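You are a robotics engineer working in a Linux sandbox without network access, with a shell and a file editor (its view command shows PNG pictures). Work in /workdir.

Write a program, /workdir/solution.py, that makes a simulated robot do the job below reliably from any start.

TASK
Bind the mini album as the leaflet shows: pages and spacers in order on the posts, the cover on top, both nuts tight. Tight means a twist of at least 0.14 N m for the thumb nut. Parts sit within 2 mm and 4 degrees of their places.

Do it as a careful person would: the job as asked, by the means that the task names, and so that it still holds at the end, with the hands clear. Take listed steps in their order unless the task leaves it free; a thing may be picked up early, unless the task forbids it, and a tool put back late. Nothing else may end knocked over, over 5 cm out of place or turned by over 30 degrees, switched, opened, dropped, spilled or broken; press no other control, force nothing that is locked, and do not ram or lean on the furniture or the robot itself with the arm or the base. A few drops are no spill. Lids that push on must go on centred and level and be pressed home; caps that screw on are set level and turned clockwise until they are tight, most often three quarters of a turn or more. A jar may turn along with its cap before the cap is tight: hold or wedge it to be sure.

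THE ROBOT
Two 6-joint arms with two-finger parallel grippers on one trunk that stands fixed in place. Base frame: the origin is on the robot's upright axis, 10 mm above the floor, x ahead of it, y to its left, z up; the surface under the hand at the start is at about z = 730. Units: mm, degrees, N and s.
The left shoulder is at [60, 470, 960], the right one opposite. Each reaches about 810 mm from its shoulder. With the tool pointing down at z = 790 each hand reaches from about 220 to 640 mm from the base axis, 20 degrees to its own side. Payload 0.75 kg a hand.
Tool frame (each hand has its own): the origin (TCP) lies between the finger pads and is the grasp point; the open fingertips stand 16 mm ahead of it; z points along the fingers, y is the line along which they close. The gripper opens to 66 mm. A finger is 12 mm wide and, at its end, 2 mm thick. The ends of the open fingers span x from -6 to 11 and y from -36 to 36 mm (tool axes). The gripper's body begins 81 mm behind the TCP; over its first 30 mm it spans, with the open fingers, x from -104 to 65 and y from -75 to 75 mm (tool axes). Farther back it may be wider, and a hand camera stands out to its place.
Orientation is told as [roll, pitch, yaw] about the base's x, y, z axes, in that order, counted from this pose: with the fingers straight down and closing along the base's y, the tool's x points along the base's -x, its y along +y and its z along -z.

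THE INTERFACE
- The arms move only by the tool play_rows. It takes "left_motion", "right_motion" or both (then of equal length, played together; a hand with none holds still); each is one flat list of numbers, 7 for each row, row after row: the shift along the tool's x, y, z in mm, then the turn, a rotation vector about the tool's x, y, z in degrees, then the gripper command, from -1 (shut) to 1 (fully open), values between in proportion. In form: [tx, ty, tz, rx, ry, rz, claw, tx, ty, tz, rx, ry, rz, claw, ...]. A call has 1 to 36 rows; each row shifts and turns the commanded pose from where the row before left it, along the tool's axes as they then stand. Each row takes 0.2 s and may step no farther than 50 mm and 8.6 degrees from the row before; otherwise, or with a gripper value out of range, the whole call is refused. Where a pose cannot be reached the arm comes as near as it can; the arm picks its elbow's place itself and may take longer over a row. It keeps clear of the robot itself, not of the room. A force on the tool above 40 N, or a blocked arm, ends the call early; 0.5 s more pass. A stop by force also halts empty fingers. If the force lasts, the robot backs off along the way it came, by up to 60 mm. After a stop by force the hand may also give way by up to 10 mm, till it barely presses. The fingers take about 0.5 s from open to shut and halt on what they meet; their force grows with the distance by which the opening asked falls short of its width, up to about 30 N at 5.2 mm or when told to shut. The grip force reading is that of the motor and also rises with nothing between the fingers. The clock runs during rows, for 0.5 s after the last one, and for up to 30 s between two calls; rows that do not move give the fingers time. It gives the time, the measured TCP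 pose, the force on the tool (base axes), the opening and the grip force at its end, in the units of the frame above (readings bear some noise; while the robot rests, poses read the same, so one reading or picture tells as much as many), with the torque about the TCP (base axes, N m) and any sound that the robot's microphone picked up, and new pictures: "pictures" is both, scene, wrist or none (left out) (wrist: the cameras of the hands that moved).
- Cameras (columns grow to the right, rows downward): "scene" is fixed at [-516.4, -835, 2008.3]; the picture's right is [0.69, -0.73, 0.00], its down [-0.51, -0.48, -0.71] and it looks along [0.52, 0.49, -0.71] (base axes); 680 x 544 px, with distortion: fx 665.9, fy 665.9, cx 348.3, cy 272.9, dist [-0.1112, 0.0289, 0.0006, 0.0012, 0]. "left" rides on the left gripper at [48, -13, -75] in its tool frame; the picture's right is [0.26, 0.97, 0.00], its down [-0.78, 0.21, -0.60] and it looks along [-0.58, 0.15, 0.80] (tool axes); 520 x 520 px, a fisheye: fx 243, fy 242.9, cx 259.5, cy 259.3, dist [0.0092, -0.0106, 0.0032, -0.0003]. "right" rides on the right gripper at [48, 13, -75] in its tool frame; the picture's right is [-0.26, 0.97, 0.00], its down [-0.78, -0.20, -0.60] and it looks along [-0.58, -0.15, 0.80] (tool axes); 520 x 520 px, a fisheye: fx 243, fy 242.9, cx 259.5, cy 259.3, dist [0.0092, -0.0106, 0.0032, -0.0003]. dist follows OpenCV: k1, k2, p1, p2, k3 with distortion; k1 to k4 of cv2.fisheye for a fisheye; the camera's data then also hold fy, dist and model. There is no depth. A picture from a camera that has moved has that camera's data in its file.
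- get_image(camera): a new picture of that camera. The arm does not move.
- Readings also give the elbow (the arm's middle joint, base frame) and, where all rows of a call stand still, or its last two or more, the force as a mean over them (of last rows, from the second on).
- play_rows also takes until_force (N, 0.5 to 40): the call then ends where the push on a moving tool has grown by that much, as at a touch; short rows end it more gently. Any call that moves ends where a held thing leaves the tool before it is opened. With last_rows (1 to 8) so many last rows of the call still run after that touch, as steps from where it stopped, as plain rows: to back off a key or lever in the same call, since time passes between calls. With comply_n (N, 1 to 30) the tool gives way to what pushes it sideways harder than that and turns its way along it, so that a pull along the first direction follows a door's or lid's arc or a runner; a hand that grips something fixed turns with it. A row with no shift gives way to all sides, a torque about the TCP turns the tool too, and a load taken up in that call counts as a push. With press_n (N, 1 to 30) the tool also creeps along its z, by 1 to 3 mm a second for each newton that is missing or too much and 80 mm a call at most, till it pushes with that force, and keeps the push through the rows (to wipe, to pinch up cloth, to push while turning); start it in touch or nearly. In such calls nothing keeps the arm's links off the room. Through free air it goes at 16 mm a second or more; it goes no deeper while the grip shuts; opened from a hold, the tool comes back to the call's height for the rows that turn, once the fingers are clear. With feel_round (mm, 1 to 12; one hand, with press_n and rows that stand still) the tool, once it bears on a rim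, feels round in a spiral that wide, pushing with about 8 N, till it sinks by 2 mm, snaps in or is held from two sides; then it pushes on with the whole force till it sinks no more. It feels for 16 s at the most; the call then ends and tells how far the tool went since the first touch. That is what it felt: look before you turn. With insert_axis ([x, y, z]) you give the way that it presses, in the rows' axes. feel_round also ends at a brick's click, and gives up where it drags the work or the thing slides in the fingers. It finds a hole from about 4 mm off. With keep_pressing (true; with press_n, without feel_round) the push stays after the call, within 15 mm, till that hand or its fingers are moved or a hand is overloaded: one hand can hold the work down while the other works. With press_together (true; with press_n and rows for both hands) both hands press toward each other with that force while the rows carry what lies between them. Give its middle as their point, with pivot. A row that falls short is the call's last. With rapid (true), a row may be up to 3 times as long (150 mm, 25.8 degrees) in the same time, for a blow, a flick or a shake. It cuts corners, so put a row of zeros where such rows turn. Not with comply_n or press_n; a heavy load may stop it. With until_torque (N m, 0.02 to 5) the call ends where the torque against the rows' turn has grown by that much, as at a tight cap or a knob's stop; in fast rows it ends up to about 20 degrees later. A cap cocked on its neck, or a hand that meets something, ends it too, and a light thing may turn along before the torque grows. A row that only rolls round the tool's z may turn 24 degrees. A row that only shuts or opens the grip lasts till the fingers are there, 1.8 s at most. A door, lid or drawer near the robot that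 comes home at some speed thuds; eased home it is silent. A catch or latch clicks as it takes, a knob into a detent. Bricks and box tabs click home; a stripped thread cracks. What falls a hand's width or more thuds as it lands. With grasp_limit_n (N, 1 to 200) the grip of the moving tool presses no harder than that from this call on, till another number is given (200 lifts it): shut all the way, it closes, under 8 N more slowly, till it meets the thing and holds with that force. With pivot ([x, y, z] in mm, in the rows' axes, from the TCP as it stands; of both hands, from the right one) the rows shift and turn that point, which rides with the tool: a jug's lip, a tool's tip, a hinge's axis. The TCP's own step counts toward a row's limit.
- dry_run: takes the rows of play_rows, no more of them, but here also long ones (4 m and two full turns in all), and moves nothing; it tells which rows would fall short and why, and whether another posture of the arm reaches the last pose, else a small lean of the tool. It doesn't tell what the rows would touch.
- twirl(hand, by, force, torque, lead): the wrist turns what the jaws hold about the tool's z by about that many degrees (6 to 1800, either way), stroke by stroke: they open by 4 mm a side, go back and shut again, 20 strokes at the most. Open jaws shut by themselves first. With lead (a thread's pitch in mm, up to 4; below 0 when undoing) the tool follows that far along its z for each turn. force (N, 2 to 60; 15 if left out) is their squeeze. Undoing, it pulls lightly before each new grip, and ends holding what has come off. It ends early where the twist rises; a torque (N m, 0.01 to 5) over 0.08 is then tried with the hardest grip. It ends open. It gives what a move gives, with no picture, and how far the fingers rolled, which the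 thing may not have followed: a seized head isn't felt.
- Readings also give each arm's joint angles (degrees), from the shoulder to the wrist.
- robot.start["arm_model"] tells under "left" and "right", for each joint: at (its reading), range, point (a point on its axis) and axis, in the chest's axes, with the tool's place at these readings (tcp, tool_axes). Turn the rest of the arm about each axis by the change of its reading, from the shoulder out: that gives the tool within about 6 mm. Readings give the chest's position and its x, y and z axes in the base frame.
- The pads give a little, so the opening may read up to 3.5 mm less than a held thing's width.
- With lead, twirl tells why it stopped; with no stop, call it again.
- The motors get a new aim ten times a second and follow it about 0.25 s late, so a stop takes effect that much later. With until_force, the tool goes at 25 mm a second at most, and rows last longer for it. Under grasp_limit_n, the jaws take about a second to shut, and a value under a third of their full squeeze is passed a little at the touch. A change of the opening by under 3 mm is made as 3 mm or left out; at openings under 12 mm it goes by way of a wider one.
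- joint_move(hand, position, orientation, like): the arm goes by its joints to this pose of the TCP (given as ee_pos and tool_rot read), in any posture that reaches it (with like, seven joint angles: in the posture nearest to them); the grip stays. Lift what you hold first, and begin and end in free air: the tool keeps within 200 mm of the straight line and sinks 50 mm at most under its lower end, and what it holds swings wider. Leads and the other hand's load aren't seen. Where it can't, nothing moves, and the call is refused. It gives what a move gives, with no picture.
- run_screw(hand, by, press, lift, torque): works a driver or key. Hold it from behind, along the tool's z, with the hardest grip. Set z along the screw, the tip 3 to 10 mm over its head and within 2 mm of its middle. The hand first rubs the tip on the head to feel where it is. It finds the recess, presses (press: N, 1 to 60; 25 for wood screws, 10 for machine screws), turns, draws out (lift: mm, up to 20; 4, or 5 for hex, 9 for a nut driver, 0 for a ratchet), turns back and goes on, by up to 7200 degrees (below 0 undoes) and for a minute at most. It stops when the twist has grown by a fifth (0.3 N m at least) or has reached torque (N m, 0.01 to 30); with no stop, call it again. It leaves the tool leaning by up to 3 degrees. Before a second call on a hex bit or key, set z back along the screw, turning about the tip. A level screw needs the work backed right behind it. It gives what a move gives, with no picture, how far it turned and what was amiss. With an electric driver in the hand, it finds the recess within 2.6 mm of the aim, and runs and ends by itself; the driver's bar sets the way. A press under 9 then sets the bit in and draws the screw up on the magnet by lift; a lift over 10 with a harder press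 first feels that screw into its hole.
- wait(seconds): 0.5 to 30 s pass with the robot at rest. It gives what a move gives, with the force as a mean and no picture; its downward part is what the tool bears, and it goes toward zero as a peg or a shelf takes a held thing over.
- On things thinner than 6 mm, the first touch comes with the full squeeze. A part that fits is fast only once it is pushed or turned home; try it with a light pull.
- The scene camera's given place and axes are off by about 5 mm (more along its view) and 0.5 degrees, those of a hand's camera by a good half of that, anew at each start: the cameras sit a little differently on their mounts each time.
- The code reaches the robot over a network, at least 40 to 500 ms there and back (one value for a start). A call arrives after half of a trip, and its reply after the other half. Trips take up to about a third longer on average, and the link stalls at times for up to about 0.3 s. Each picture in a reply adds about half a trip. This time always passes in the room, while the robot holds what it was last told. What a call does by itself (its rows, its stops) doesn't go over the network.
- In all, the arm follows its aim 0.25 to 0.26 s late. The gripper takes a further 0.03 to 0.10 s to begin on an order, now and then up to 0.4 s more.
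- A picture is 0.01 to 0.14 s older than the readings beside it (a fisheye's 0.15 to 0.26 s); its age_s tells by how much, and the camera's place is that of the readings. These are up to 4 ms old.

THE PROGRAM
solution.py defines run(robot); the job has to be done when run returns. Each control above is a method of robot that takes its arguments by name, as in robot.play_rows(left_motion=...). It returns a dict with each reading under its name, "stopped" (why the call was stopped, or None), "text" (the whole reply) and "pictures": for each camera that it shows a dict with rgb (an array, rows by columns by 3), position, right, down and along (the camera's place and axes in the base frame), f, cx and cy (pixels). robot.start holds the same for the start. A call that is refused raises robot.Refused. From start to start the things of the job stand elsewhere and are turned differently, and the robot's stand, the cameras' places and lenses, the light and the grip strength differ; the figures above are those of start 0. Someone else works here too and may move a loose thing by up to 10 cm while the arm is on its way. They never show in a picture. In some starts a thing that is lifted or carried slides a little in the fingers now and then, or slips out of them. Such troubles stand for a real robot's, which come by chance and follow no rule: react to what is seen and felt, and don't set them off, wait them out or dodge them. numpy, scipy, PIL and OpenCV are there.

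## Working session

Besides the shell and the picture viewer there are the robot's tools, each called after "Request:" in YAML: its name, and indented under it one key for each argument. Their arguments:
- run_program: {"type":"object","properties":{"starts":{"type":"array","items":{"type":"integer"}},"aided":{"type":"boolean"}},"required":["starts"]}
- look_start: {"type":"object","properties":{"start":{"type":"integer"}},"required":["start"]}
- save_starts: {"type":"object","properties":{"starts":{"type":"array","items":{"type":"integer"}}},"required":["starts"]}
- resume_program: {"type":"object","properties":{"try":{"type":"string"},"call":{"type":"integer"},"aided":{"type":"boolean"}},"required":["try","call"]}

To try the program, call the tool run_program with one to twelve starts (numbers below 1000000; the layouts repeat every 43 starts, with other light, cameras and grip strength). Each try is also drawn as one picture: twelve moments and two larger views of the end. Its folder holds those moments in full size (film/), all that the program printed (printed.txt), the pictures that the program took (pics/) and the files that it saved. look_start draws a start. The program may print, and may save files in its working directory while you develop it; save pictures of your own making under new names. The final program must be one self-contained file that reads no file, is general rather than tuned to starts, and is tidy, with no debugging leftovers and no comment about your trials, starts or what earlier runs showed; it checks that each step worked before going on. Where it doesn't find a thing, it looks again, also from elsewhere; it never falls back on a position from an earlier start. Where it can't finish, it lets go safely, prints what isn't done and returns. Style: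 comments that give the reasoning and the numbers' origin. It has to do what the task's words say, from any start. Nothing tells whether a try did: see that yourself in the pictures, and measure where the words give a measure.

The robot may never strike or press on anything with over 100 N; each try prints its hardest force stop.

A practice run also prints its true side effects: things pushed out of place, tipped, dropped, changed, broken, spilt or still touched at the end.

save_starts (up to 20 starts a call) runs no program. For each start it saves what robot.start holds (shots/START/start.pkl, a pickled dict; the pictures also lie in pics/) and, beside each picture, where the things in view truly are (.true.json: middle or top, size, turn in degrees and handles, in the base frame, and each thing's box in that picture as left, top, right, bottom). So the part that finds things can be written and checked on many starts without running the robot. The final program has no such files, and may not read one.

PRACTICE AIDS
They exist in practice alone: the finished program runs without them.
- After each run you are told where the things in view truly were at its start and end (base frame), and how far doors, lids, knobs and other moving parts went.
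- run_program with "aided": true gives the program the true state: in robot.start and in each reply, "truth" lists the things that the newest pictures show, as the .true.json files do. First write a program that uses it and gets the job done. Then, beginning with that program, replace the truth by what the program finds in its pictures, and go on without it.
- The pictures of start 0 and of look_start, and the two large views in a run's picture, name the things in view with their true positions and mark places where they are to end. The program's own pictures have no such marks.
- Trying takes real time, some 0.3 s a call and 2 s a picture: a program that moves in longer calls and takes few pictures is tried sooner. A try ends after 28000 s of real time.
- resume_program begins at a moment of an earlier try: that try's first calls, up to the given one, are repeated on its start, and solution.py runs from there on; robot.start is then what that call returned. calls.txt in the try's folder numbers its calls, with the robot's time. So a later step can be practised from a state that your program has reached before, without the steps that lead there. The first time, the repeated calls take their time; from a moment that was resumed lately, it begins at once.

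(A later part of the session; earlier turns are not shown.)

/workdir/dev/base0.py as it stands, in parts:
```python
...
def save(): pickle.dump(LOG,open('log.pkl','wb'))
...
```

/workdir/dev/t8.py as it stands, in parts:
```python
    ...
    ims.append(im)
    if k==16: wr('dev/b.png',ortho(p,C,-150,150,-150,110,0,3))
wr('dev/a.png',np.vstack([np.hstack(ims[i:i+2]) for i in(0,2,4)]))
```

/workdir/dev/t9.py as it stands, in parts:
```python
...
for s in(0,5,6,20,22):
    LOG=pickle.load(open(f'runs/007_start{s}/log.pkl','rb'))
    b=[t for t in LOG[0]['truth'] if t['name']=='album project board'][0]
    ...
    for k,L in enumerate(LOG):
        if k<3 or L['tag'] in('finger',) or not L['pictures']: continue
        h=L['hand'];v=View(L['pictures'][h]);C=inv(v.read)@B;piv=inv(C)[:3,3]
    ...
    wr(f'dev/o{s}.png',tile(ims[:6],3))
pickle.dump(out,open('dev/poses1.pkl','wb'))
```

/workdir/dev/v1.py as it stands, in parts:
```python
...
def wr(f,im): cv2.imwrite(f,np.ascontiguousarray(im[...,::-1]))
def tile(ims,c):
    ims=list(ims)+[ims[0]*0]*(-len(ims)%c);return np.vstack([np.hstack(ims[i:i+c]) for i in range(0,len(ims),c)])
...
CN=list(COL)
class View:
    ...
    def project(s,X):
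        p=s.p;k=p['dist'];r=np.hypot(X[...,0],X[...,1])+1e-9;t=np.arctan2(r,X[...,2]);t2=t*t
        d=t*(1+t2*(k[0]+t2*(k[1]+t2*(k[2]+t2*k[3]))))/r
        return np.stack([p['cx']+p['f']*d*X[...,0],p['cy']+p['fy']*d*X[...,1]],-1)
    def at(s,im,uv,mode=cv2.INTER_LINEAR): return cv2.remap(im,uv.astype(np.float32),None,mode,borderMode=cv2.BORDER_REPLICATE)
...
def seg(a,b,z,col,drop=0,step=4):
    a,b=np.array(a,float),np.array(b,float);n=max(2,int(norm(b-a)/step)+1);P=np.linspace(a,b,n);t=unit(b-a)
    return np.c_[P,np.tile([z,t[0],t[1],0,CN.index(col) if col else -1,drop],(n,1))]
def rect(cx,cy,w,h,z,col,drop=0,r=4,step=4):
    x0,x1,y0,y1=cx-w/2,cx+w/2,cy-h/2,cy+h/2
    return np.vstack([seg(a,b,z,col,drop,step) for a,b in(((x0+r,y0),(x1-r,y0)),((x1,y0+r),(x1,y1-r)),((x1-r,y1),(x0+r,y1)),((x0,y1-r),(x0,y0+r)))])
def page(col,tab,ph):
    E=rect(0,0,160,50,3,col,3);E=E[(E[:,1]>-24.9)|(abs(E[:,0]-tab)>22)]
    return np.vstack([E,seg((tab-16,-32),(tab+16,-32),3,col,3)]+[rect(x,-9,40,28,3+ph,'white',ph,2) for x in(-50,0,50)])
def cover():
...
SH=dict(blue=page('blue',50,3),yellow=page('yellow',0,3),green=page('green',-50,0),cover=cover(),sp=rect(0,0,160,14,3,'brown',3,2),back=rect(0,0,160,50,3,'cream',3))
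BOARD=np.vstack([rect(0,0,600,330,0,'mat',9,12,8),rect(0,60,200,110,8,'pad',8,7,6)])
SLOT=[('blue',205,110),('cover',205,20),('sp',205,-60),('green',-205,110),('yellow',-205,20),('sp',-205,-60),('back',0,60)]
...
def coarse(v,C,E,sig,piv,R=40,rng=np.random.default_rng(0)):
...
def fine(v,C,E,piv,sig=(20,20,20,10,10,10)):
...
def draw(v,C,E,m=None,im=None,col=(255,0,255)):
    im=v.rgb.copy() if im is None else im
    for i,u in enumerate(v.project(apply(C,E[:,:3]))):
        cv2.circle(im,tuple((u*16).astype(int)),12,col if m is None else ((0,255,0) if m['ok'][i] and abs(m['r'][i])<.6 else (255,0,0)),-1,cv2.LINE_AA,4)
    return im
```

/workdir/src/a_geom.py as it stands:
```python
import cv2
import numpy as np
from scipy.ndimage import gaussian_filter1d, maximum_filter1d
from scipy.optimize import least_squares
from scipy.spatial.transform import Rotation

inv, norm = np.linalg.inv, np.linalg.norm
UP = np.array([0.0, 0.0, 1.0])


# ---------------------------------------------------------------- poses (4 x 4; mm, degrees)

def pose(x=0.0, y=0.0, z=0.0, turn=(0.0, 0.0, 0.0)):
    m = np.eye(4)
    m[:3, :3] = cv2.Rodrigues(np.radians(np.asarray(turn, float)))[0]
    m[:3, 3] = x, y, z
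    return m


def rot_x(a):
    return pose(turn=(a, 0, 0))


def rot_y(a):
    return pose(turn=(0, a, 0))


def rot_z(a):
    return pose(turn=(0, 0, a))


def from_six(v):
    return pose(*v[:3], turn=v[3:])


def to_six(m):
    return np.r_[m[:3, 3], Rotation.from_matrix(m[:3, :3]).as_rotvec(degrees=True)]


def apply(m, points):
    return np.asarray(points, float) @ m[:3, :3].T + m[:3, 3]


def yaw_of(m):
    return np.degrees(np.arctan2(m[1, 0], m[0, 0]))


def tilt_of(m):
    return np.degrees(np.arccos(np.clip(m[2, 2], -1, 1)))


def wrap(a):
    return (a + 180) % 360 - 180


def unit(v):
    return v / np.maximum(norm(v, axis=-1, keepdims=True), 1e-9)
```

View /workdir/dev/o20.png

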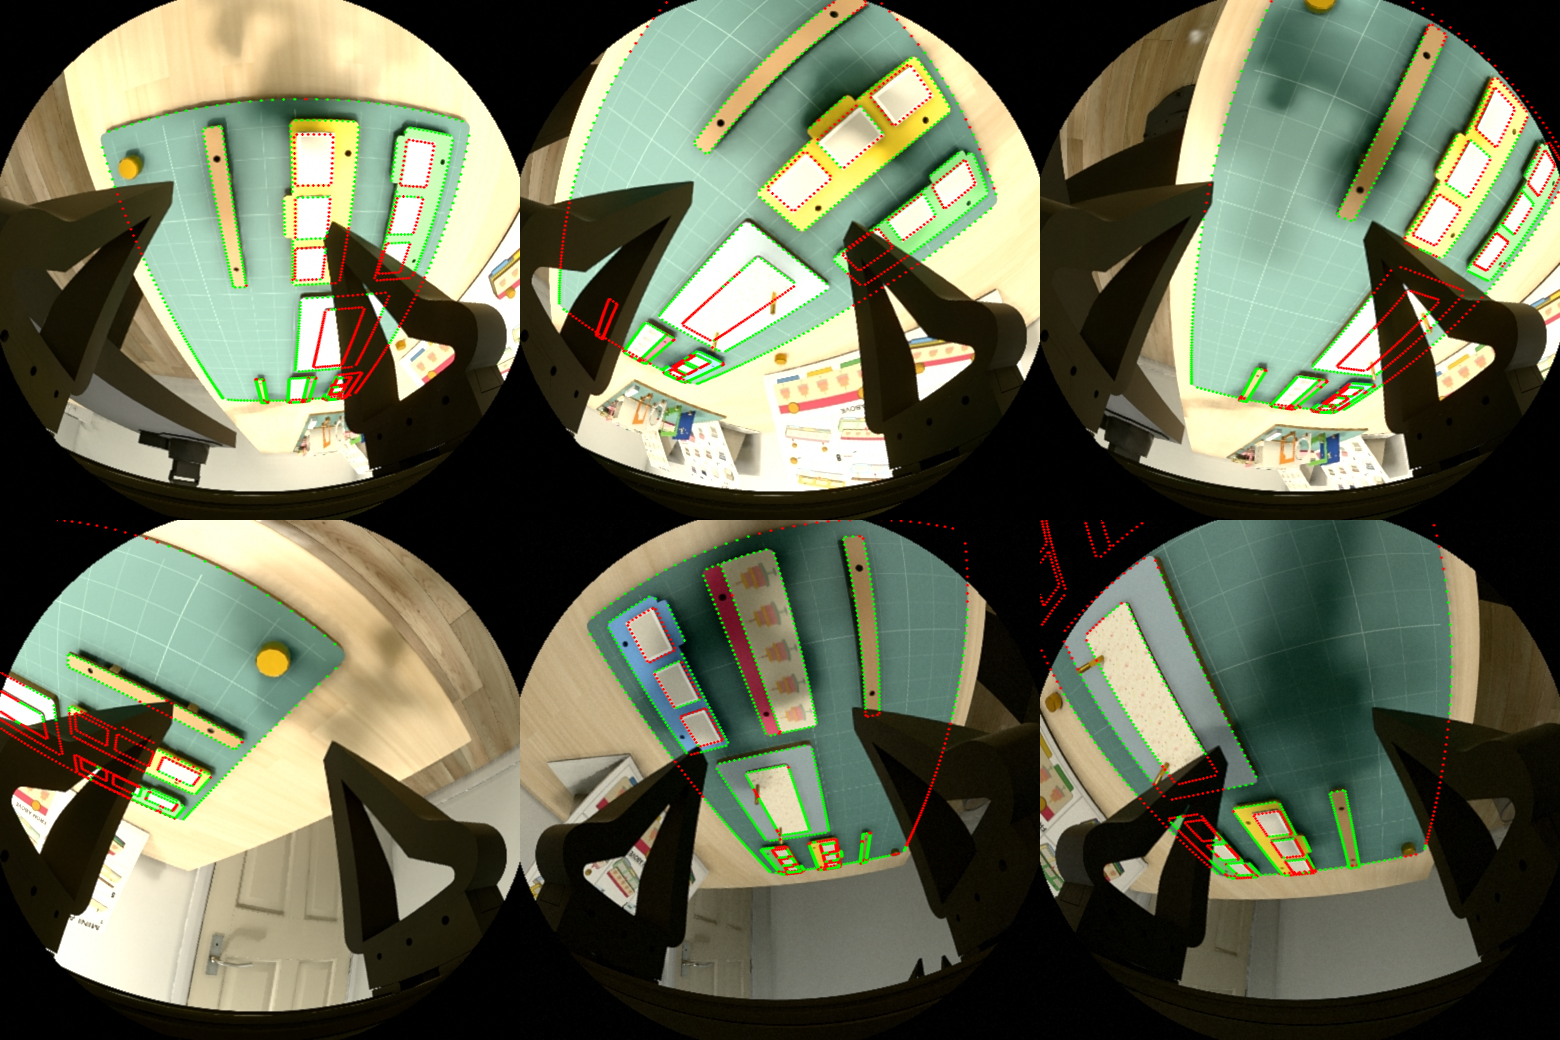

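```bash
cd /workdir; cat > dev/t10.py <<'E'
from v1 import *
out=pickle.load(open('dev/poses1.pkl','rb'))
def ortho(v,C,x0,x1,y0,y1,z,s):
    X,Y=np.meshgrid(np.arange(x0,x1,1/s),np.arange(y1,y0,-1/s));P=apply(C,np.stack([X,Y,X*0+z],-1));uv=v.project(P)
    im=v.at(v.f,uv,cv2.INTER_CUBIC);d=norm(P,axis=-1)
    dark=cv2.dilate((v.f.max(-1)<45).astype(np.float32),np.ones((7,7)))
    w=(norm(uv-260,axis=-1)<250)*(1-v.at(dark,uv))*(150/d)**6
    return im,w
acc={}
def add(k,im,w):
    a=acc.setdefault(k,[0,0]);a[0]=a[0]+im*w[...,None];a[1]=a[1]+w
for s in(0,5,6,20):
    LOG=pickle.load(open(f'runs/007_start{s}/log.pkl','rb'))
    for k,L in enumerate(LOG):
        if (s,k) not in out or L['tag']!='': continue
        v=View(L['pictures'][L['hand']]);C=out[s,k][0];C,m=fine(v,C,BOARD,inv(C)[:3,3])
        if (m['ok']&(abs(m['r'])<.6)).sum()>150: add('mat',*ortho(v,C,-310,310,-175,175,0,2.5))
        for n,x,y in SLOT:
            Cp=C@pose(x,y,8)
            if norm(Cp[:3,3])>230: continue
            E=SH[n][SH[n][:,6]!=CN.index('white')];Cp,_=coarse(v,Cp,E,[2,2,1,.3,.3,.3],np.zeros(3),10);Cp,m=fine(v,Cp,E,np.zeros(3),[5,5,2,.2,.2,1])
            if (m['ok']&(abs(m['r'])<.5)).mean()>.9:
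                add(n,*ortho(v,Cp,-90,90,-40,30,3,5))
                if n in('blue','yellow'): add(n+'6',*ortho(v,Cp,-90,90,-40,30,6,5))
R={k:(a/(w[...,None]+1e-9)) for k,(a,w) in acc.items()}
pickle.dump(R,open('dev/tex.pkl','wb'))
wr('dev/a.png',R['mat'].clip(0,255).astype(np.uint8))
wr('dev/b.png',tile([R[k].clip(0,255).astype(np.uint8) for k in R if k not in('mat','blue','yellow')],2))
from scipy.signal import find_peaks
def pk(pr,x0,dx,h):
    i=find_peaks(pr,height=h,distance=6)[0];return x0+dx*(i+.5*(pr[i-1]-pr[i+1])/(pr[i-1]-2*pr[i]+pr[i+1]))
for k in R:
    if k=='mat': continue
    im=R[k];print(k)
    for y in((0,) if k=='sp' else (-9,18,-29)): print('  y',y,pk(norm(np.gradient(im[(30-y)*5-2:(30-y)*5+3].mean(0),axis=0),axis=1),-90,.2,7))
    for x in(0,-55,55): print('  x',x,pk(norm(np.gradient(im[:,(90+x)*5-2:(90+x)*5+3].mean(1),axis=0),axis=1),30,-.2,7))
g=R['mat'].mean(-1);
pr=np.median(g[660:830],0);pr=pr-gaussian_filter1d(pr,5);print(pk(pr,-310,.4,1))
pr=np.median(np.c_[g[:,460:520],g[:,1030:1085],g[:,35:55],g[:,1495:1515]],1);pr=pr-gaussian_filter1d(pr,5);print(pk(pr,175,-.4,1))
E
python3 dev/t10.py
```

```text
Traceback (most recent call last):
  File "/workdir/dev/t10.py", line 21, in <module>
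    E=SH[n][SH[n][:,6]!=CN.index('white')];Cp,_=coarse(v,Cp,E,[2,2,1,.3,.3,.3],np.zeros(3),10);Cp,m=fine(v,Cp,E,np.zeros(3),[5,5,2,.2,.2,1])
                                                ~~~~~~^^^^^^^^^^^^^^^^^^^^^^^^^^^^^^^^^^^^^^^^
  File "/workdir/dev/v1.py", line 50, in coarse
    s=np.arange(-R-2,R+3);lg=v.at(v.log,u[:,None]+n[:,None]*s[None,:,None])
                             ~~~~^^^^^^^^^^^^^^^^^^^^^^^^^^^^^^^^^^^^^^^^^^
  File "/workdir/dev/v1.py", line 20, in at
    def at(s,im,uv,mode=cv2.INTER_LINEAR): return cv2.remap(im,uv.astype(np.float32),None,mode,borderMode=cv2.BORDER_REPLICATE)
                                                  ~~~~~~~~~^^^^^^^^^^^^^^^^^^^^^^^^^^^^^^^^^^^^^^^^^^^^^^^^^^^^^^^^^^^^^^^^^^^^
cv2.error: OpenCV(4.12.0) /io/opencv/modules/imgproc/src/imgwarp.cpp:1703: error: (-215:Assertion failed) !_map1.empty() in function 'remap'
```

View /workdir/dev/a.png

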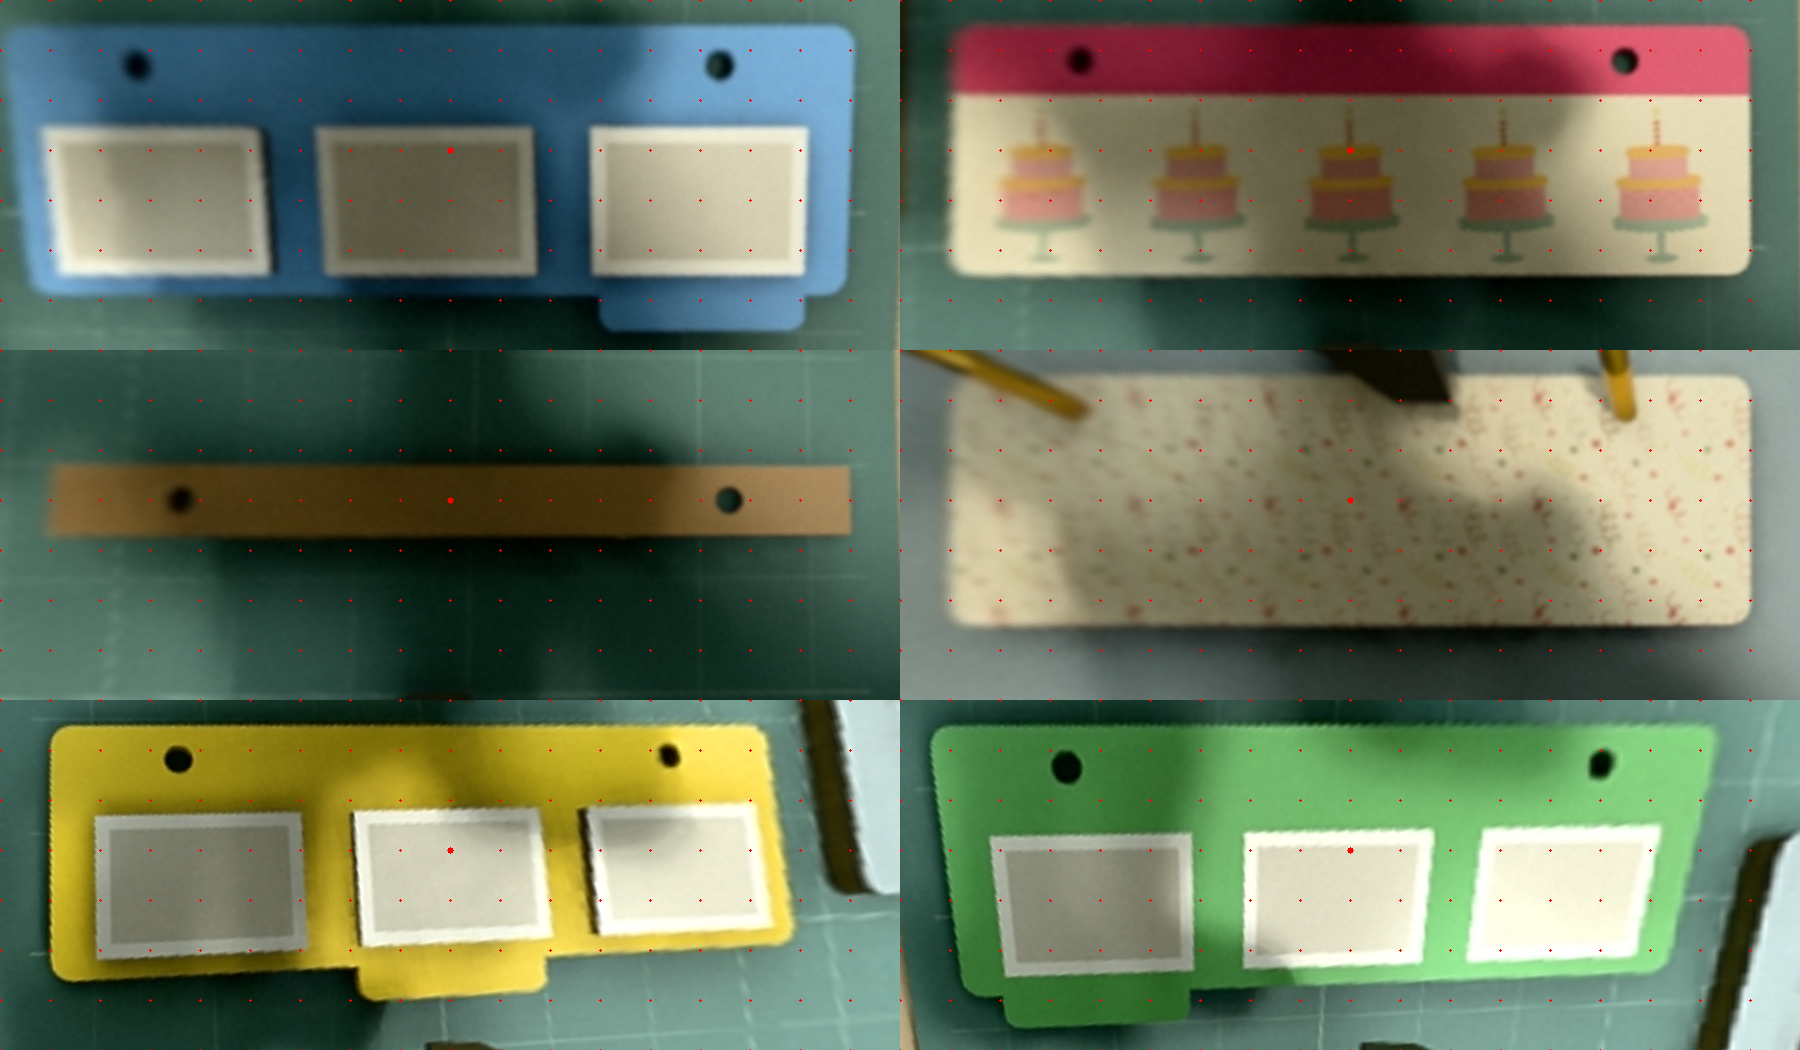

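```bash
cd /workdir; sed -i 's/if norm(Cp\[:3,3\])>230: continue/if norm(Cp[:3,3])>230 or norm(v.project(Cp[:3,3])-260)>200: continue/' dev/t10.py; python3 dev/t10.py && python3 -c "
from PIL import Image
Image.open('dev/a.png').resize((1085,612),Image.LANCZOS).save('dev/a.png')"
```

```text
green
  y -9 [-80.15 -71.16 -30.85 -20.35  20.22  30.6   71.58  80.14]
  y 18 [-86.07 -80.13 -58.78 -51.26  52.85  53.91  56.53  57.73  75.72  80.34]
  y -29 [-80.15 -77.42 -70.66 -32.05]
  x 0 [ 25.25   6.35 -21.39 -24.88]
  x -55 [ 25.18  21.06  14.29   6.23 -21.21 -32.02]
  x 55 [ 25.29  21.57  19.63  15.56   6.52 -21.4  -25.35]
blue
  y -9 [-77.83 -70.71 -30.24 -19.09  20.75  31.87  71.8   80.19]
  y 18 [-79.83 -78.07 -56.34 -51.13  50.69  57.18  79.86]
  y -29 [-71.9  -69.9  -42.7  -41.4  -36.5  -34.96 -32.5  -30.3  -27.31 -16.83 -14.8   13.1   15.8   32.1   71.87]
  x 0 [ 25.02   8.07 -16.8  -19.78 -21.22 -24.04 -30.18]
  x -55 [ 24.9   21.35  14.69   7.69   4.81 -18.02 -19.43 -22.9  -33.24]
  x 55 [ 24.66  21.57  14.17   8.34 -19.22 -21.11 -31.84]
blue6
  y -9 [-71.02 -68.07 -33.78 -30.74 -21.81 -20.27 -17.28  20.12  30.87  71.12  79.89  85.77]
  y 18 [-89.26 -84.9  -79.04 -59.2  -55.84 -52.38  53.    54.2 ]
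  y -29 [-89.31 -70.74  29.57  70.83  85.82]
  x 0 [ 22.86   6.31   3.4  -18.04 -20.79 -22.61 -26.22 -30.5 ]
  x -55 [ 22.59  19.79  16.32  12.73   6.14   3.48 -19.   -20.54 -24.37 -33.8 ]
  x 55 [ 22.72  15.5   13.4    6.28 -18.12 -20.84 -22.47 -32.72]
back
  y -9 [-80.39  51.11  80.24]
  y 18 [-80.19 -52.54  50.14  52.16  57.62  80.15]
  y -29 [-83.34]
  x 0 [ 25.17 -23.75 -25.1 ]
  x -55 [ 25.15  20.81  15.85 -22.35 -25.11]
  x 55 [ 24.45  22.24  15.69  -2.51 -24.87]
cover
  y -9 [-80.04 -38.96   7.87  23.    38.97  53.84  69.86  78.9   80.01]
  y 18 [-80.12 -59.   -57.24 -52.22 -50.71  51.26  58.46  78.11  79.89]
  y -29 []
  x 0 [ 25.1   23.05  10.9    5.99 -20.97 -22.98 -25.17]
  x -55 [ 25.09  22.03  20.34  15.31  13.94  11.    -4.95 -15.79 -25.2 ]
  x 55 [ 25.12  23.33  21.48  14.02  10.93  -5.41 -16.1  -22.95 -24.96]
sp
  y 0 [-80.2  -77.64 -60.41 -58.86 -51.75 -50.31  50.19  51.45  53.96  58.1   59.82  80.12]
  x 0 [ 7.12 -4.65 -7.05]
  x -55 [ 7.12  5.79  3.34 -3.5  -7.24]
  x 55 [ 7.15  4.28  1.8  -2.9  -4.35 -7.15]
yellow
  y -9 [-88.67 -81.57 -80.12 -72.71 -34.46 -31.46 -30.12 -20.45 -17.68  20.63  31.14  72.24  80.12]
  y 18 [-88.67 -80.15 -59.   -50.3   50.9   57.57  80.17]
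  y -29 [-82.63 -41.7  -39.5  -37.6  -17.83  20.3   73.38]
  x 0 [ 25.17   7.44 -17.69 -20.24 -30.43]
  x -55 [ 25.17  21.77  13.7    7.42 -20.41 -25.14]
  x 55 [ 25.25  20.34  14.3    7.61 -20.65 -25.2 ]
yellow6
  y -9 [-89.7  -87.07 -80.01 -78.42 -77.28 -71.28 -33.65 -30.7  -29.47 -19.93 -17.31  20.47  30.74  71.36  78.96]
  y 18 [-87.05 -78.62 -56.8  -50.4  -49.3   51.05  55.35  78.65]
  y -29 [-81.23 -41.69 -17.51  20.13  72.36]
  x 0 [ 23.8    6.37 -18.27 -20.84 -30.83]
  x -55 [ 23.78  19.71  13.3    6.58 -20.99 -25.62]
  x 55 [ 23.97  18.41  13.8    6.47 -21.24 -25.75]
[-307.42 -305.35 -302.46 -298.48 -290.27 -278.93 -256.   -253.66 -228.26 -202.64 -177.46 -151.79 -126.5  -101.27  -75.55  -50.46  -24.95    0.58   25.42   50.93   75.88  101.62  126.96  142.85
  145.73  152.09  165.67  177.71  203.07  211.9   214.79  228.78  250.05  254.04  279.31  286.3   291.54  300.69]
[ 169.28  165.9   140.01  132.03  126.58  113.38  101.4    76.54   50.18   41.36   30.25   25.25   14.95   11.43    5.81   -0.21  -25.12  -50.59  -76.09 -101.4  -126.81 -133.68 -152.27 -165.83
 -171.77]
```

```bash
cd /workdir; python3 - <<'E'
s=open('dev/v1.py').read()
s=s.replace("rect(x,-9,40,28,3+ph,'white',ph,2) for x in(-50,0,50)","rect(x,-7.5,40,27,3+ph,'white',ph,2) for x in(-50.67,0,50.67)")
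s+='''
GRID=np.vstack([seg((25.4*i,-156.63),(25.4*i,156.63),0,None,0,8.466) for i in range(-11,12)]+[seg((-283.63,25.4*i),(283.63,25.4*i),0,None,0,8.466) for i in range(-6,7)])
GRID=GRID[(abs(GRID[:,0])>106)|(abs(GRID[:,1]-60)>61)]
MAT=np.vstack([BOARD,GRID])
'''
open('dev/v1.py','w').write(s)
E
cat > dev/t11.py <<'E'
from v1 import *
out=pickle.load(open('dev/poses1.pkl','rb'));res=[]
for s in(0,5,6,20,22):
    LOG=pickle.load(open(f'runs/007_start{s}/log.pkl','rb'));N={'left':[0,0],'right':[0,0]};st={}
    b=[t for t in LOG[0]['truth'] if t['name']=='album project board'][0]
    B=pose(*b['centre'][:2],b['foot_top_z'][1]-8)@rot_z(b['yaw'])
    for k,L in enumerate(LOG):
        if (s,k) not in out: continue
        h=L['hand'];v=View(L['pictures'][h]);C=out[s,k][0];piv=inv(C)[:3,3];C,m=fine(v,C,MAT,piv);C,m=fine(v,C,MAT,piv)
        g=m['ok']&(abs(m['r'])<.6);ln=MAT[:,6]<0
        if g.sum()<250 or g.sum()<.6*m['ok'].sum(): print('bad',s,k,g.sum(),m['ok'].sum());continue
        res.append(dict(s=s,k=k,h=h,C=C,read=v.read,B=B,q=np.delete(L[h+'_joint angles'],2),p=L[h+'_ee_pos'],r=L[h+'_tool_rot'],cp=L['cp'],cR=L['cR'],tag=L['tag']))
        for nm,sel in(('line',ln),('mat',(MAT[:,6]==0)&(m['side']<0)),('pad',(MAT[:,6]==1)&(m['side']<0)),('padside',(MAT[:,6]==1)&(m['side']>0))):
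            st.setdefault(nm,[]).extend(m['off'][sel&m['ok']&(m['sc']>.7)])
        du=m['u']-260;rr=(du**2).sum(1)/260**2;A=np.c_[m['J'],np.sign(m['cin'].sum(1)-m['cout'].sum(1))*~ln][g];K=np.c_[m['n'],(du*m['n']).sum(1)/243,rr*(du*m['n']).sum(1)/243][g]
        P=lambda Y:Y-A@np.linalg.lstsq(A,Y,rcond=None)[0]
        K=P(K);N[h][0]+=K.T@K;N[h][1]+=K.T@P(m['off'][g])
        if (s,k)==(5,56): wr('dev/a.png',cv2.resize(draw(v,C,MAT,m),None,fx=1.6,fy=1.6))
    print(s,{h:np.linalg.solve(*N[h]) for h in N},{k:(len(x),np.percentile(x,[16,50,84])) for k,x in st.items()})
pickle.dump(res,open('dev/poses2.pkl','wb'))
E
python3 dev/t11.py
```

```text
bad 0 81 178 187
bad 0 84 221 236
bad 0 90 199 213
0 {'left': array([-0.01,  0.14,  0.44, -0.38]), 'right': array([ 0.14,  0.2 ,  0.74, -0.18])} {'line': (17954, array([-0.24,  0.  ,  0.28])), 'mat': (2098, array([-0.12,  0.02,  0.27])), 'pad': (1379, array([0.03, 0.15, 0.27])), 'padside': (1169, array([0.12, 0.26, 0.39]))}
bad 5 36 158 178
bad 5 39 213 226
bad 5 42 137 146
5 {'left': array([-0.12,  0.21,  0.79, -0.27]), 'right': array([ 0.24,  0.27,  0.75, -0.31])} {'line': (17219, array([-0.23, -0.  ,  0.26])), 'mat': (2050, array([-0.18, -0.03,  0.2 ])), 'pad': (1098, array([-0.01,  0.13,  0.26])), 'padside': (1057, array([0.1 , 0.3 , 0.61]))}
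bad 6 36 217 220
bad 6 39 143 147
bad 6 42 115 118
bad 6 45 100 102
bad 6 81 227 231
bad 6 84 197 199
bad 6 90 230 232
6 {'left': array([ 0.11,  0.48,  1.05, -0.24]), 'right': array([-0.19,  0.36,  0.8 ,  0.08])} {'line': (17097, array([-0.2 , -0.  ,  0.22])), 'mat': (1949, array([-0.06,  0.02,  0.17])), 'pad': (1190, array([0.01, 0.11, 0.22])), 'padside': (1019, array([0.1 , 0.23, 0.37]))}
bad 20 84 228 239
bad 20 90 244 253
20 {'left': array([-0.  , -0.27,  0.59, -0.21]), 'right': array([ 0.42,  0.69,  0.72, -0.26])} {'line': (17940, array([-0.2 , -0.  ,  0.21])), 'mat': (2008, array([-0.26, -0.08,  0.1 ])), 'pad': (700, array([0.04, 0.14, 0.31])), 'padside': (1056, array([0.23, 0.36, 0.51]))}
bad 22 36 172 179
bad 22 42 202 205
bad 22 45 211 221
bad 22 90 116 175
22 {'left': array([ 0.01,  0.31,  0.65, -0.13]), 'right': array([ 0.37,  0.68,  0.61, -0.32])} {'line': (15349, array([-0.22, -0.  ,  0.25])), 'mat': (1517, array([-0.19, -0.08,  0.14])), 'pad': (1454, array([0.09, 0.17, 0.26])), 'padside': (1310, array([0.22, 0.36, 0.52]))}
```

View /workdir/dev/a.png

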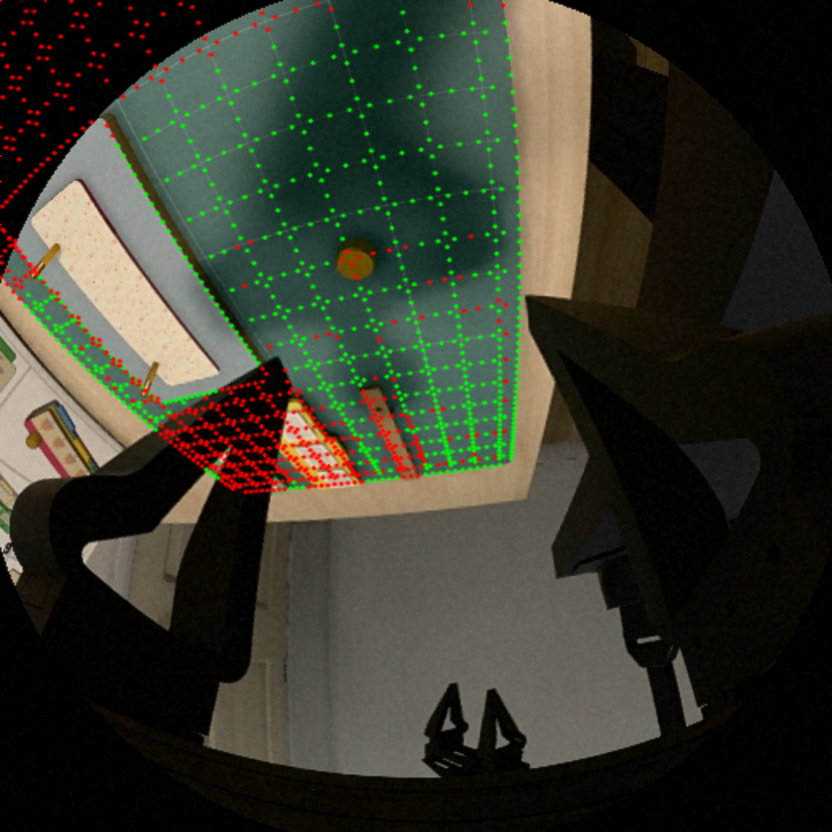

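```bash
cd /workdir; cat > dev/t12.py <<'E'
from v1 import *
res=pickle.load(open('dev/poses2.pkl','rb'))
SIDE={'left':1,'right':-1}
def fk(h,q):
    s=-SIDE[h]
    return pose(60,470*SIDE[h],960)@rot_z(s*q[0])@rot_y(q[1])@pose(59.55,0,300)@rot_y(q[2])@pose(0,0,300)@rot_z(s*q[3])@rot_y(q[4])@rot_z(s*q[5])@pose(0,0,199.75)
def tool(r):
    M=pose(*r['p']);M[:3,:3]=Rotation.from_euler('xyz',r['r'],degrees=True).as_matrix()@np.diag([-1.,1,-1]);return M
for s in(0,5,6,20,22):
  for h in SIDE:
    D=[r for r in res if r['s']==s and r['h']==h]
    X=np.array([to_six(inv(tool(r))@r['read']) for r in D]);Tc=from_six(X.mean(0))
    for r in D:
        r['T']=r['read']@inv(Tc);r['qq']=least_squares(lambda q:to_six(inv(fk(h,q))@r['T'])*[1,1,1,10,10,10],r['q']).x
    if s==0: print(h,X.mean(0),X.std(0))
    def model(x,r,mode):
        q=r['qq'];a=np.radians([q[1]+11,q[1]+q[2],q[1]+q[2]+q[4]]);sn=np.sin(a)
        dq=x[12:18]*(mode>0)+(mode>1)*np.array([0,x[18]*(sn[0]+.6*sn[1]+.15*sn[2]),x[19]*(sn[1]+.25*sn[2]),x[20]*sn[1]*np.sin(np.radians(q[3]))*np.sin(np.radians(q[4])),x[21]*sn[2],0])+(mode>2)*x[22:28]*(q-[45,40,60,0,70,-45])/57
        return from_six(x[:6]),fk(h,q+dq)@Tc@from_six(x[6:12])
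    def resid(x,mode):
        o=[]
        for r in D:
            b,c=model(x,r,mode);o.append(to_six(r['C']@inv(r['B']@b)@c))
        return np.array(o)
    for mode in(0,1,2,3):
        sg=np.r_[1,1,1,.02,.02,.5,3,3,3,.5,.5,.5,[3]*6,[2]*4,[2]*6]
        if mode==0: sg[:12]=10
        f=least_squares(lambda x:np.r_[(resid(x,mode)*[3,3,3,10,10,10]).ravel(),x/sg],np.zeros(28),loss='soft_l1',max_nfev=15)
        print(s,h,mode,resid(f.x,mode).std(0),f.x[6:] if mode==3 else '')
    if s in(5,):
        for r,e in zip(D,resid(f.x,3)):
            if r['tag']=='local':print('    ',r['k'],e)
E
python3 dev/t12.py
```

```text
left [ 48.56 -13.07 -73.89 -31.09 -23.88  72.46] [0.13 0.18 0.18 0.06 0.04 0.03]
0 left 0 [0.88 1.29 0.91 0.31 0.52 0.21] 
0 left 1 [0.96 0.82 0.57 0.23 0.2  0.18] 
0 left 2 [0.87 0.65 0.55 0.23 0.2  0.18] 
0 left 3 [0.78 0.61 0.6  0.22 0.18 0.16] [-0.49 -0.08  0.69 -0.17  0.21  0.52  0.3   0.19  0.5   0.64 -2.16 -0.13 -0.65  0.62 -0.12  0.15 -0.17  0.24 -0.56 -0.68 -0.26 -0.31]
right [ 46.92  12.57 -75.86 -25.82 -33.42 100.78] [0.14 0.17 0.16 0.04 0.05 0.03]
0 right 0 [0.78 1.67 1.59 0.26 0.53 0.24] 
0 right 1 [0.32 0.55 0.45 0.07 0.07 0.06] 
0 right 2 [0.32 0.54 0.46 0.06 0.07 0.05] 
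0 right 3 [0.3  0.54 0.42 0.07 0.07 0.04] [-0.82 -0.14  0.24 -0.06 -0.03 -0.02 -0.15  0.23 -0.99 -0.98  1.89  4.74  0.17  0.52 -0.06  0.23 -0.18 -0.14  0.22 -0.26  0.31 -0.04]
5 left 0 [1.37 2.12 1.35 0.52 0.78 0.45] 
5 left 1 [0.26 0.57 0.37 0.1  0.09 0.1 ] 
5 left 2 [0.4  0.57 0.49 0.15 0.09 0.07] 
5 left 3 [0.29 0.38 0.42 0.13 0.07 0.08] [ 0.63  2.64 -5.35 -0.47  0.15  0.19 -1.23 -0.08 -0.28  4.1  -1.57 -0.77 -0.23  1.3  -0.13 -1.08  0.24 -0.08 -0.6  -0.4  -0.69 -0.23]
     9 [ 0.34  0.03 -0.37 -0.    0.03 -0.02]
     10 [-0.22 -0.69 -0.42 -0.13  0.01 -0.05]
     11 [ 0.26 -0.07  0.1  -0.05 -0.02 -0.05]
     12 [-0.03 -0.39 -0.31  0.01 -0.   -0.08]
     13 [-0.12 -0.08 -0.01 -0.06  0.04  0.04]
     19 [-0.09  0.11  0.09  0.16 -0.02 -0.01]
     20 [ 0.57  0.21  0.6   0.17 -0.05  0.05]
     21 [ 0.25  0.25 -0.2   0.14  0.06  0.06]
     22 [ 0.16  0.57  0.1   0.18 -0.08 -0.05]
     23 [ 0.14  0.32  0.23  0.18 -0.01  0.06]
5 right 0 [1.03 1.29 0.77 0.47 0.31 0.32] 
5 right 1 [0.49 0.65 0.41 0.11 0.11 0.1 ] 
5 right 2 [0.46 0.57 0.42 0.12 0.11 0.1 ] 
5 right 3 [0.48 0.55 0.45 0.11 0.1  0.1 ] [ 3.38  0.35  2.27  0.02 -0.02 -0.14  0.97  0.42 -0.47 -1.61 -1.09 -1.93 -0.56  0.91 -0.11 -0.49  0.07  0.15 -0.37  0.01 -0.48  0.04]
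     54 [-0.64  0.25  0.13  0.04 -0.17  0.03]
     55 [-0.31  0.69  0.4   0.31  0.02 -0.26]
     56 [ 0.65 -0.49 -0.5  -0.03 -0.07  0.02]
     57 [-0.16  0.18  0.01  0.21 -0.11  0.01]
     58 [ 0.    0.99  0.01  0.23 -0.   -0.2 ]
     64 [ 0.26 -0.17 -0.2  -0.05 -0.02  0.04]
     65 [ 0.4  -0.97 -0.61 -0.02 -0.05 -0.07]
     66 [ 0.13  0.35 -0.12 -0.03  0.01  0.05]
     67 [-0.07 -0.67  0.15 -0.28  0.13  0.13]
     68 [-0.16  0.11 -0.43  0.09  0.18  0.15]
6 left 0 [0.71 0.7  0.97 0.16 0.21 0.23] 
6 left 1 [0.62 0.68 0.71 0.12 0.13 0.17] 
6 left 2 [0.52 0.62 0.8  0.11 0.13 0.16] 
6 left 3 [0.52 0.72 0.66 0.12 0.09 0.12] [ 0.53 -1.57 -3.   -0.2  -0.16  0.02 -0.29  0.18 -0.48 -0.11  1.38 -0.73 -0.13 -0.1   0.21  0.04 -0.9   0.19 -0.06 -0.6  -0.11 -0.33]
6 right 0 [0.48 0.78 0.55 0.25 0.11 0.17] 
6 right 1 [0.49 0.82 0.52 0.25 0.1  0.18] 
6 right 2 [0.46 0.8  0.53 0.24 0.1  0.16] 
6 right 3 [0.45 0.79 0.57 0.23 0.1  0.14] [ 0.18 -0.34  3.46 -0.31 -0.04 -0.    0.01 -0.98 -0.2   0.28  0.3   0.98  0.66  0.38  0.15 -0.1  -0.06 -0.57 -0.12 -1.2  -0.24 -0.44]
20 left 0 [0.95 1.37 0.73 0.3  0.45 0.33] 
20 left 1 [0.47 0.47 0.35 0.1  0.14 0.09] 
20 left 2 [0.42 0.42 0.42 0.12 0.14 0.08] 
20 left 3 [0.38 0.36 0.34 0.11 0.13 0.08] [ 2.36  3.3   4.04 -0.13  1.33 -1.93 -0.61 -0.13  0.33  2.22 -0.77  0.91 -0.26  0.42  0.06 -0.36  0.06  0.12 -0.33 -0.15 -0.5  -0.05]
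20 right 0 [1.25 2.09 1.44 0.53 0.44 0.38] 
20 right 1 [0.71 0.68 0.32 0.12 0.05 0.09] 
20 right 2 [0.72 0.66 0.32 0.11 0.05 0.08] 
20 right 3 [0.71 0.67 0.3  0.11 0.06 0.08] [ 0.93 -1.1   1.34 -0.28  0.14  0.12  1.26  0.19 -0.7  -1.42 -2.41  0.87 -0.12  0.39 -0.16 -0.25  0.04  0.04 -0.11 -0.33 -0.3  -0.02]
22 left 0 [0.59 0.99 1.16 0.26 0.23 0.12] 
22 left 1 [0.57 0.78 0.68 0.16 0.13 0.09] 
22 left 2 [0.56 0.68 0.62 0.17 0.13 0.09] 
22 left 3 [0.54 0.69 0.64 0.14 0.11 0.08] [ 0.4  -2.91 -0.59 -0.01 -0.03 -0.05 -0.5   0.1  -0.81  1.12  0.73  0.35 -0.14  0.4   1.18 -0.37 -0.11 -0.3  -0.42 -1.26 -0.53 -0.41]
22 right 0 [1.35 1.91 0.9  1.11 0.57 0.41] 
22 right 1 [0.73 0.39 0.37 0.17 0.11 0.13] 
22 right 2 [0.75 0.47 0.46 0.17 0.11 0.13] 
22 right 3 [0.79 0.72 0.54 0.18 0.15 0.16] [ 0.43 -1.2  -1.27 -0.27  0.92 -1.94  1.6  -0.28  0.23 -2.87 -1.89 -1.89 -0.04  0.3  -0.62 -0.03  0.48  0.29 -0.14 -0.7  -0.07 -0.13]
```

```bash
cd /workdir; python3 - <<'E'
s=open('dev/t12.py').read()
s=s.replace("x[22:28]*(q-[45,40,60,0,70,-45])/57","x[22:28]*r['sg']").replace("    if s==0: print","    sg0=np.zeros(6)\n    for i,r in enumerate(D): sg0=np.clip(sg0+(r['qq']-D[i-1]['qq'])/.1,-1,1)*(i>0 and r['k']==D[i-1]['k']+1);r['sg']=sg0\n    D=[r for r in D if r['sg'].any()]\n    if s==0: print")
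s=s.replace("for mode in(0,1,2,3)","for mode in(3,)").replace(",loss='soft_l1',max_nfev=15",",max_nfev=6,method='trf',x_scale=10").replace("if s in(5,)","if 0")
open('dev/t12.py','w').write(s)
E
python3 dev/t12.py
```

```text
left [ 48.56 -13.07 -73.89 -31.09 -23.88  72.46] [0.13 0.18 0.18 0.06 0.04 0.03]
0 left 3 [0.52 0.53 0.45 0.21 0.17 0.12] [-1.38  0.41  0.91 -0.1   0.22  0.22  0.25 -0.24 -0.88  0.5  -2.08 -0.43  0.    1.23 -0.57  0.08 -0.09 -0.04 -0.09 -0.17 -0.09 -0.21]
right [ 46.92  12.57 -75.86 -25.82 -33.42 100.78] [0.14 0.17 0.16 0.04 0.05 0.03]
0 right 3 [0.19 0.41 0.22 0.07 0.06 0.04] [-0.39 -0.83  0.82 -0.03 -0.09  0.1  -0.17  0.37 -0.25 -1.01  1.7   4.62 -0.1   0.18 -0.5  -0.19 -0.03 -0.07 -0.09 -0.03 -0.02 -0.04]
5 left 3 [0.26 0.5  0.36 0.11 0.08 0.07] [ 0.62  3.79 -6.   -0.51  0.35  0.27 -1.1  -0.04 -1.07  4.01 -1.4  -0.85 -0.03  1.37 -0.51 -0.37 -0.   -0.04 -0.04 -0.05 -0.06 -0.05]
5 right 3 [0.43 0.33 0.24 0.11 0.1  0.08] [ 3.13  0.94  1.56 -0.01  0.02 -0.14  0.96  0.28 -0.75 -1.65 -1.08 -1.94 -0.23  0.75  0.46 -0.19 -0.05 -0.02 -0.09 -0.09 -0.08 -0.08]
6 left 3 [0.37 0.32 0.41 0.1  0.1  0.11] [ 1.21  0.46 -5.18 -0.24 -0.06 -0.05 -0.19 -0.37 -0.   -0.15  0.79 -0.94 -0.02  0.57  0.48 -0.24 -0.06 -0.12 -0.19 -0.09 -0.1  -0.11]
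6 right 3 [0.43 0.62 0.44 0.22 0.09 0.14] [ 0.39 -0.35  3.38 -0.14 -0.02  0.   -0.05 -0.09 -0.51  0.27  0.07  0.85  0.    0.73 -1.25  0.48 -0.04 -0.04 -0.12 -0.12 -0.11 -0.05]
20 left 3 [0.27 0.29 0.24 0.1  0.11 0.07] [ 4.41  3.63  4.31 -0.16  0.01 -0.23 -0.59 -0.19 -0.4   2.24 -0.61  3.12 -0.02  0.66  0.14 -0.45 -0.02 -0.04 -0.07 -0.08 -0.07 -0.09]
20 right 3 [0.71 0.61 0.29 0.09 0.05 0.08] [ 0.72 -0.92  1.44 -0.36  0.13  0.11  1.22  0.13 -1.21 -1.36 -2.63  0.86 -0.07  1.23 -0.82 -0.16 -0.02 -0.07 -0.06 -0.03 -0.08 -0.01]
22 left 3 [0.4  0.58 0.48 0.15 0.1  0.09] [ 2.39 -1.65 -0.85  0.04  0.02 -0.06 -0.31  0.68 -1.66  1.09  0.53  0.06 -0.4   1.15  0.1   0.06 -0.05 -0.06 -0.14 -0.06 -0.07 -0.11]
22 right 3 [0.51 0.3  0.29 0.14 0.07 0.08] [ 3.67 -1.45 -3.58 -0.16  0.02 -0.23  1.69  0.37 -1.09 -3.14 -2.7  -3.93 -0.18  1.13 -0.37 -0.1  -0.03 -0.03 -0.09 -0.09 -0.05 -0.08]
```

```bash
cd /workdir; cat > dev/t13.py <<'E'
from v1 import *
out=pickle.load(open('dev/poses1.pkl','rb'));ims=[];fi=[]
for s in(0,5,6,20,22):
    LOG=pickle.load(open(f'runs/007_start{s}/log.pkl','rb'))
    b=[t for t in LOG[0]['truth'] if t['name']=='album project board'][0]
    B=pose(*b['centre'][:2],b['foot_top_z'][1]-8)@rot_z(b['yaw'])
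    N=[np.array(t['centre']) for t in LOG[0]['truth'] if t['name']=='thumb nut']
    for k,L in enumerate(LOG):
        if L.get('tag')=='nut':
            v=View(L['pictures'][L['hand']]);n=min(N,key=lambda n:norm(n-L['cp']));u=v.project(apply(out[s,k][0]@inv(B),n))
            ims.append(cv2.resize(cv2.getRectSubPix(v.rgb,(64,64),tuple(u)),(192,192),interpolation=cv2.INTER_CUBIC))
        if L.get('tag')=='finger' and s==5 and L['hand']=='left': fi.append(cv2.resize((255*(L['pictures']['left']['rgb'][150:420,110:410]/255)**.6).astype(np.uint8),None,fx=1.7,fy=1.7,interpolation=cv2.INTER_CUBIC))
wr('dev/a.png',tile(ims,8));wr('dev/b.png',tile(fi[:6],3))
E
python3 dev/t13.py
```

```text
(no output)
```

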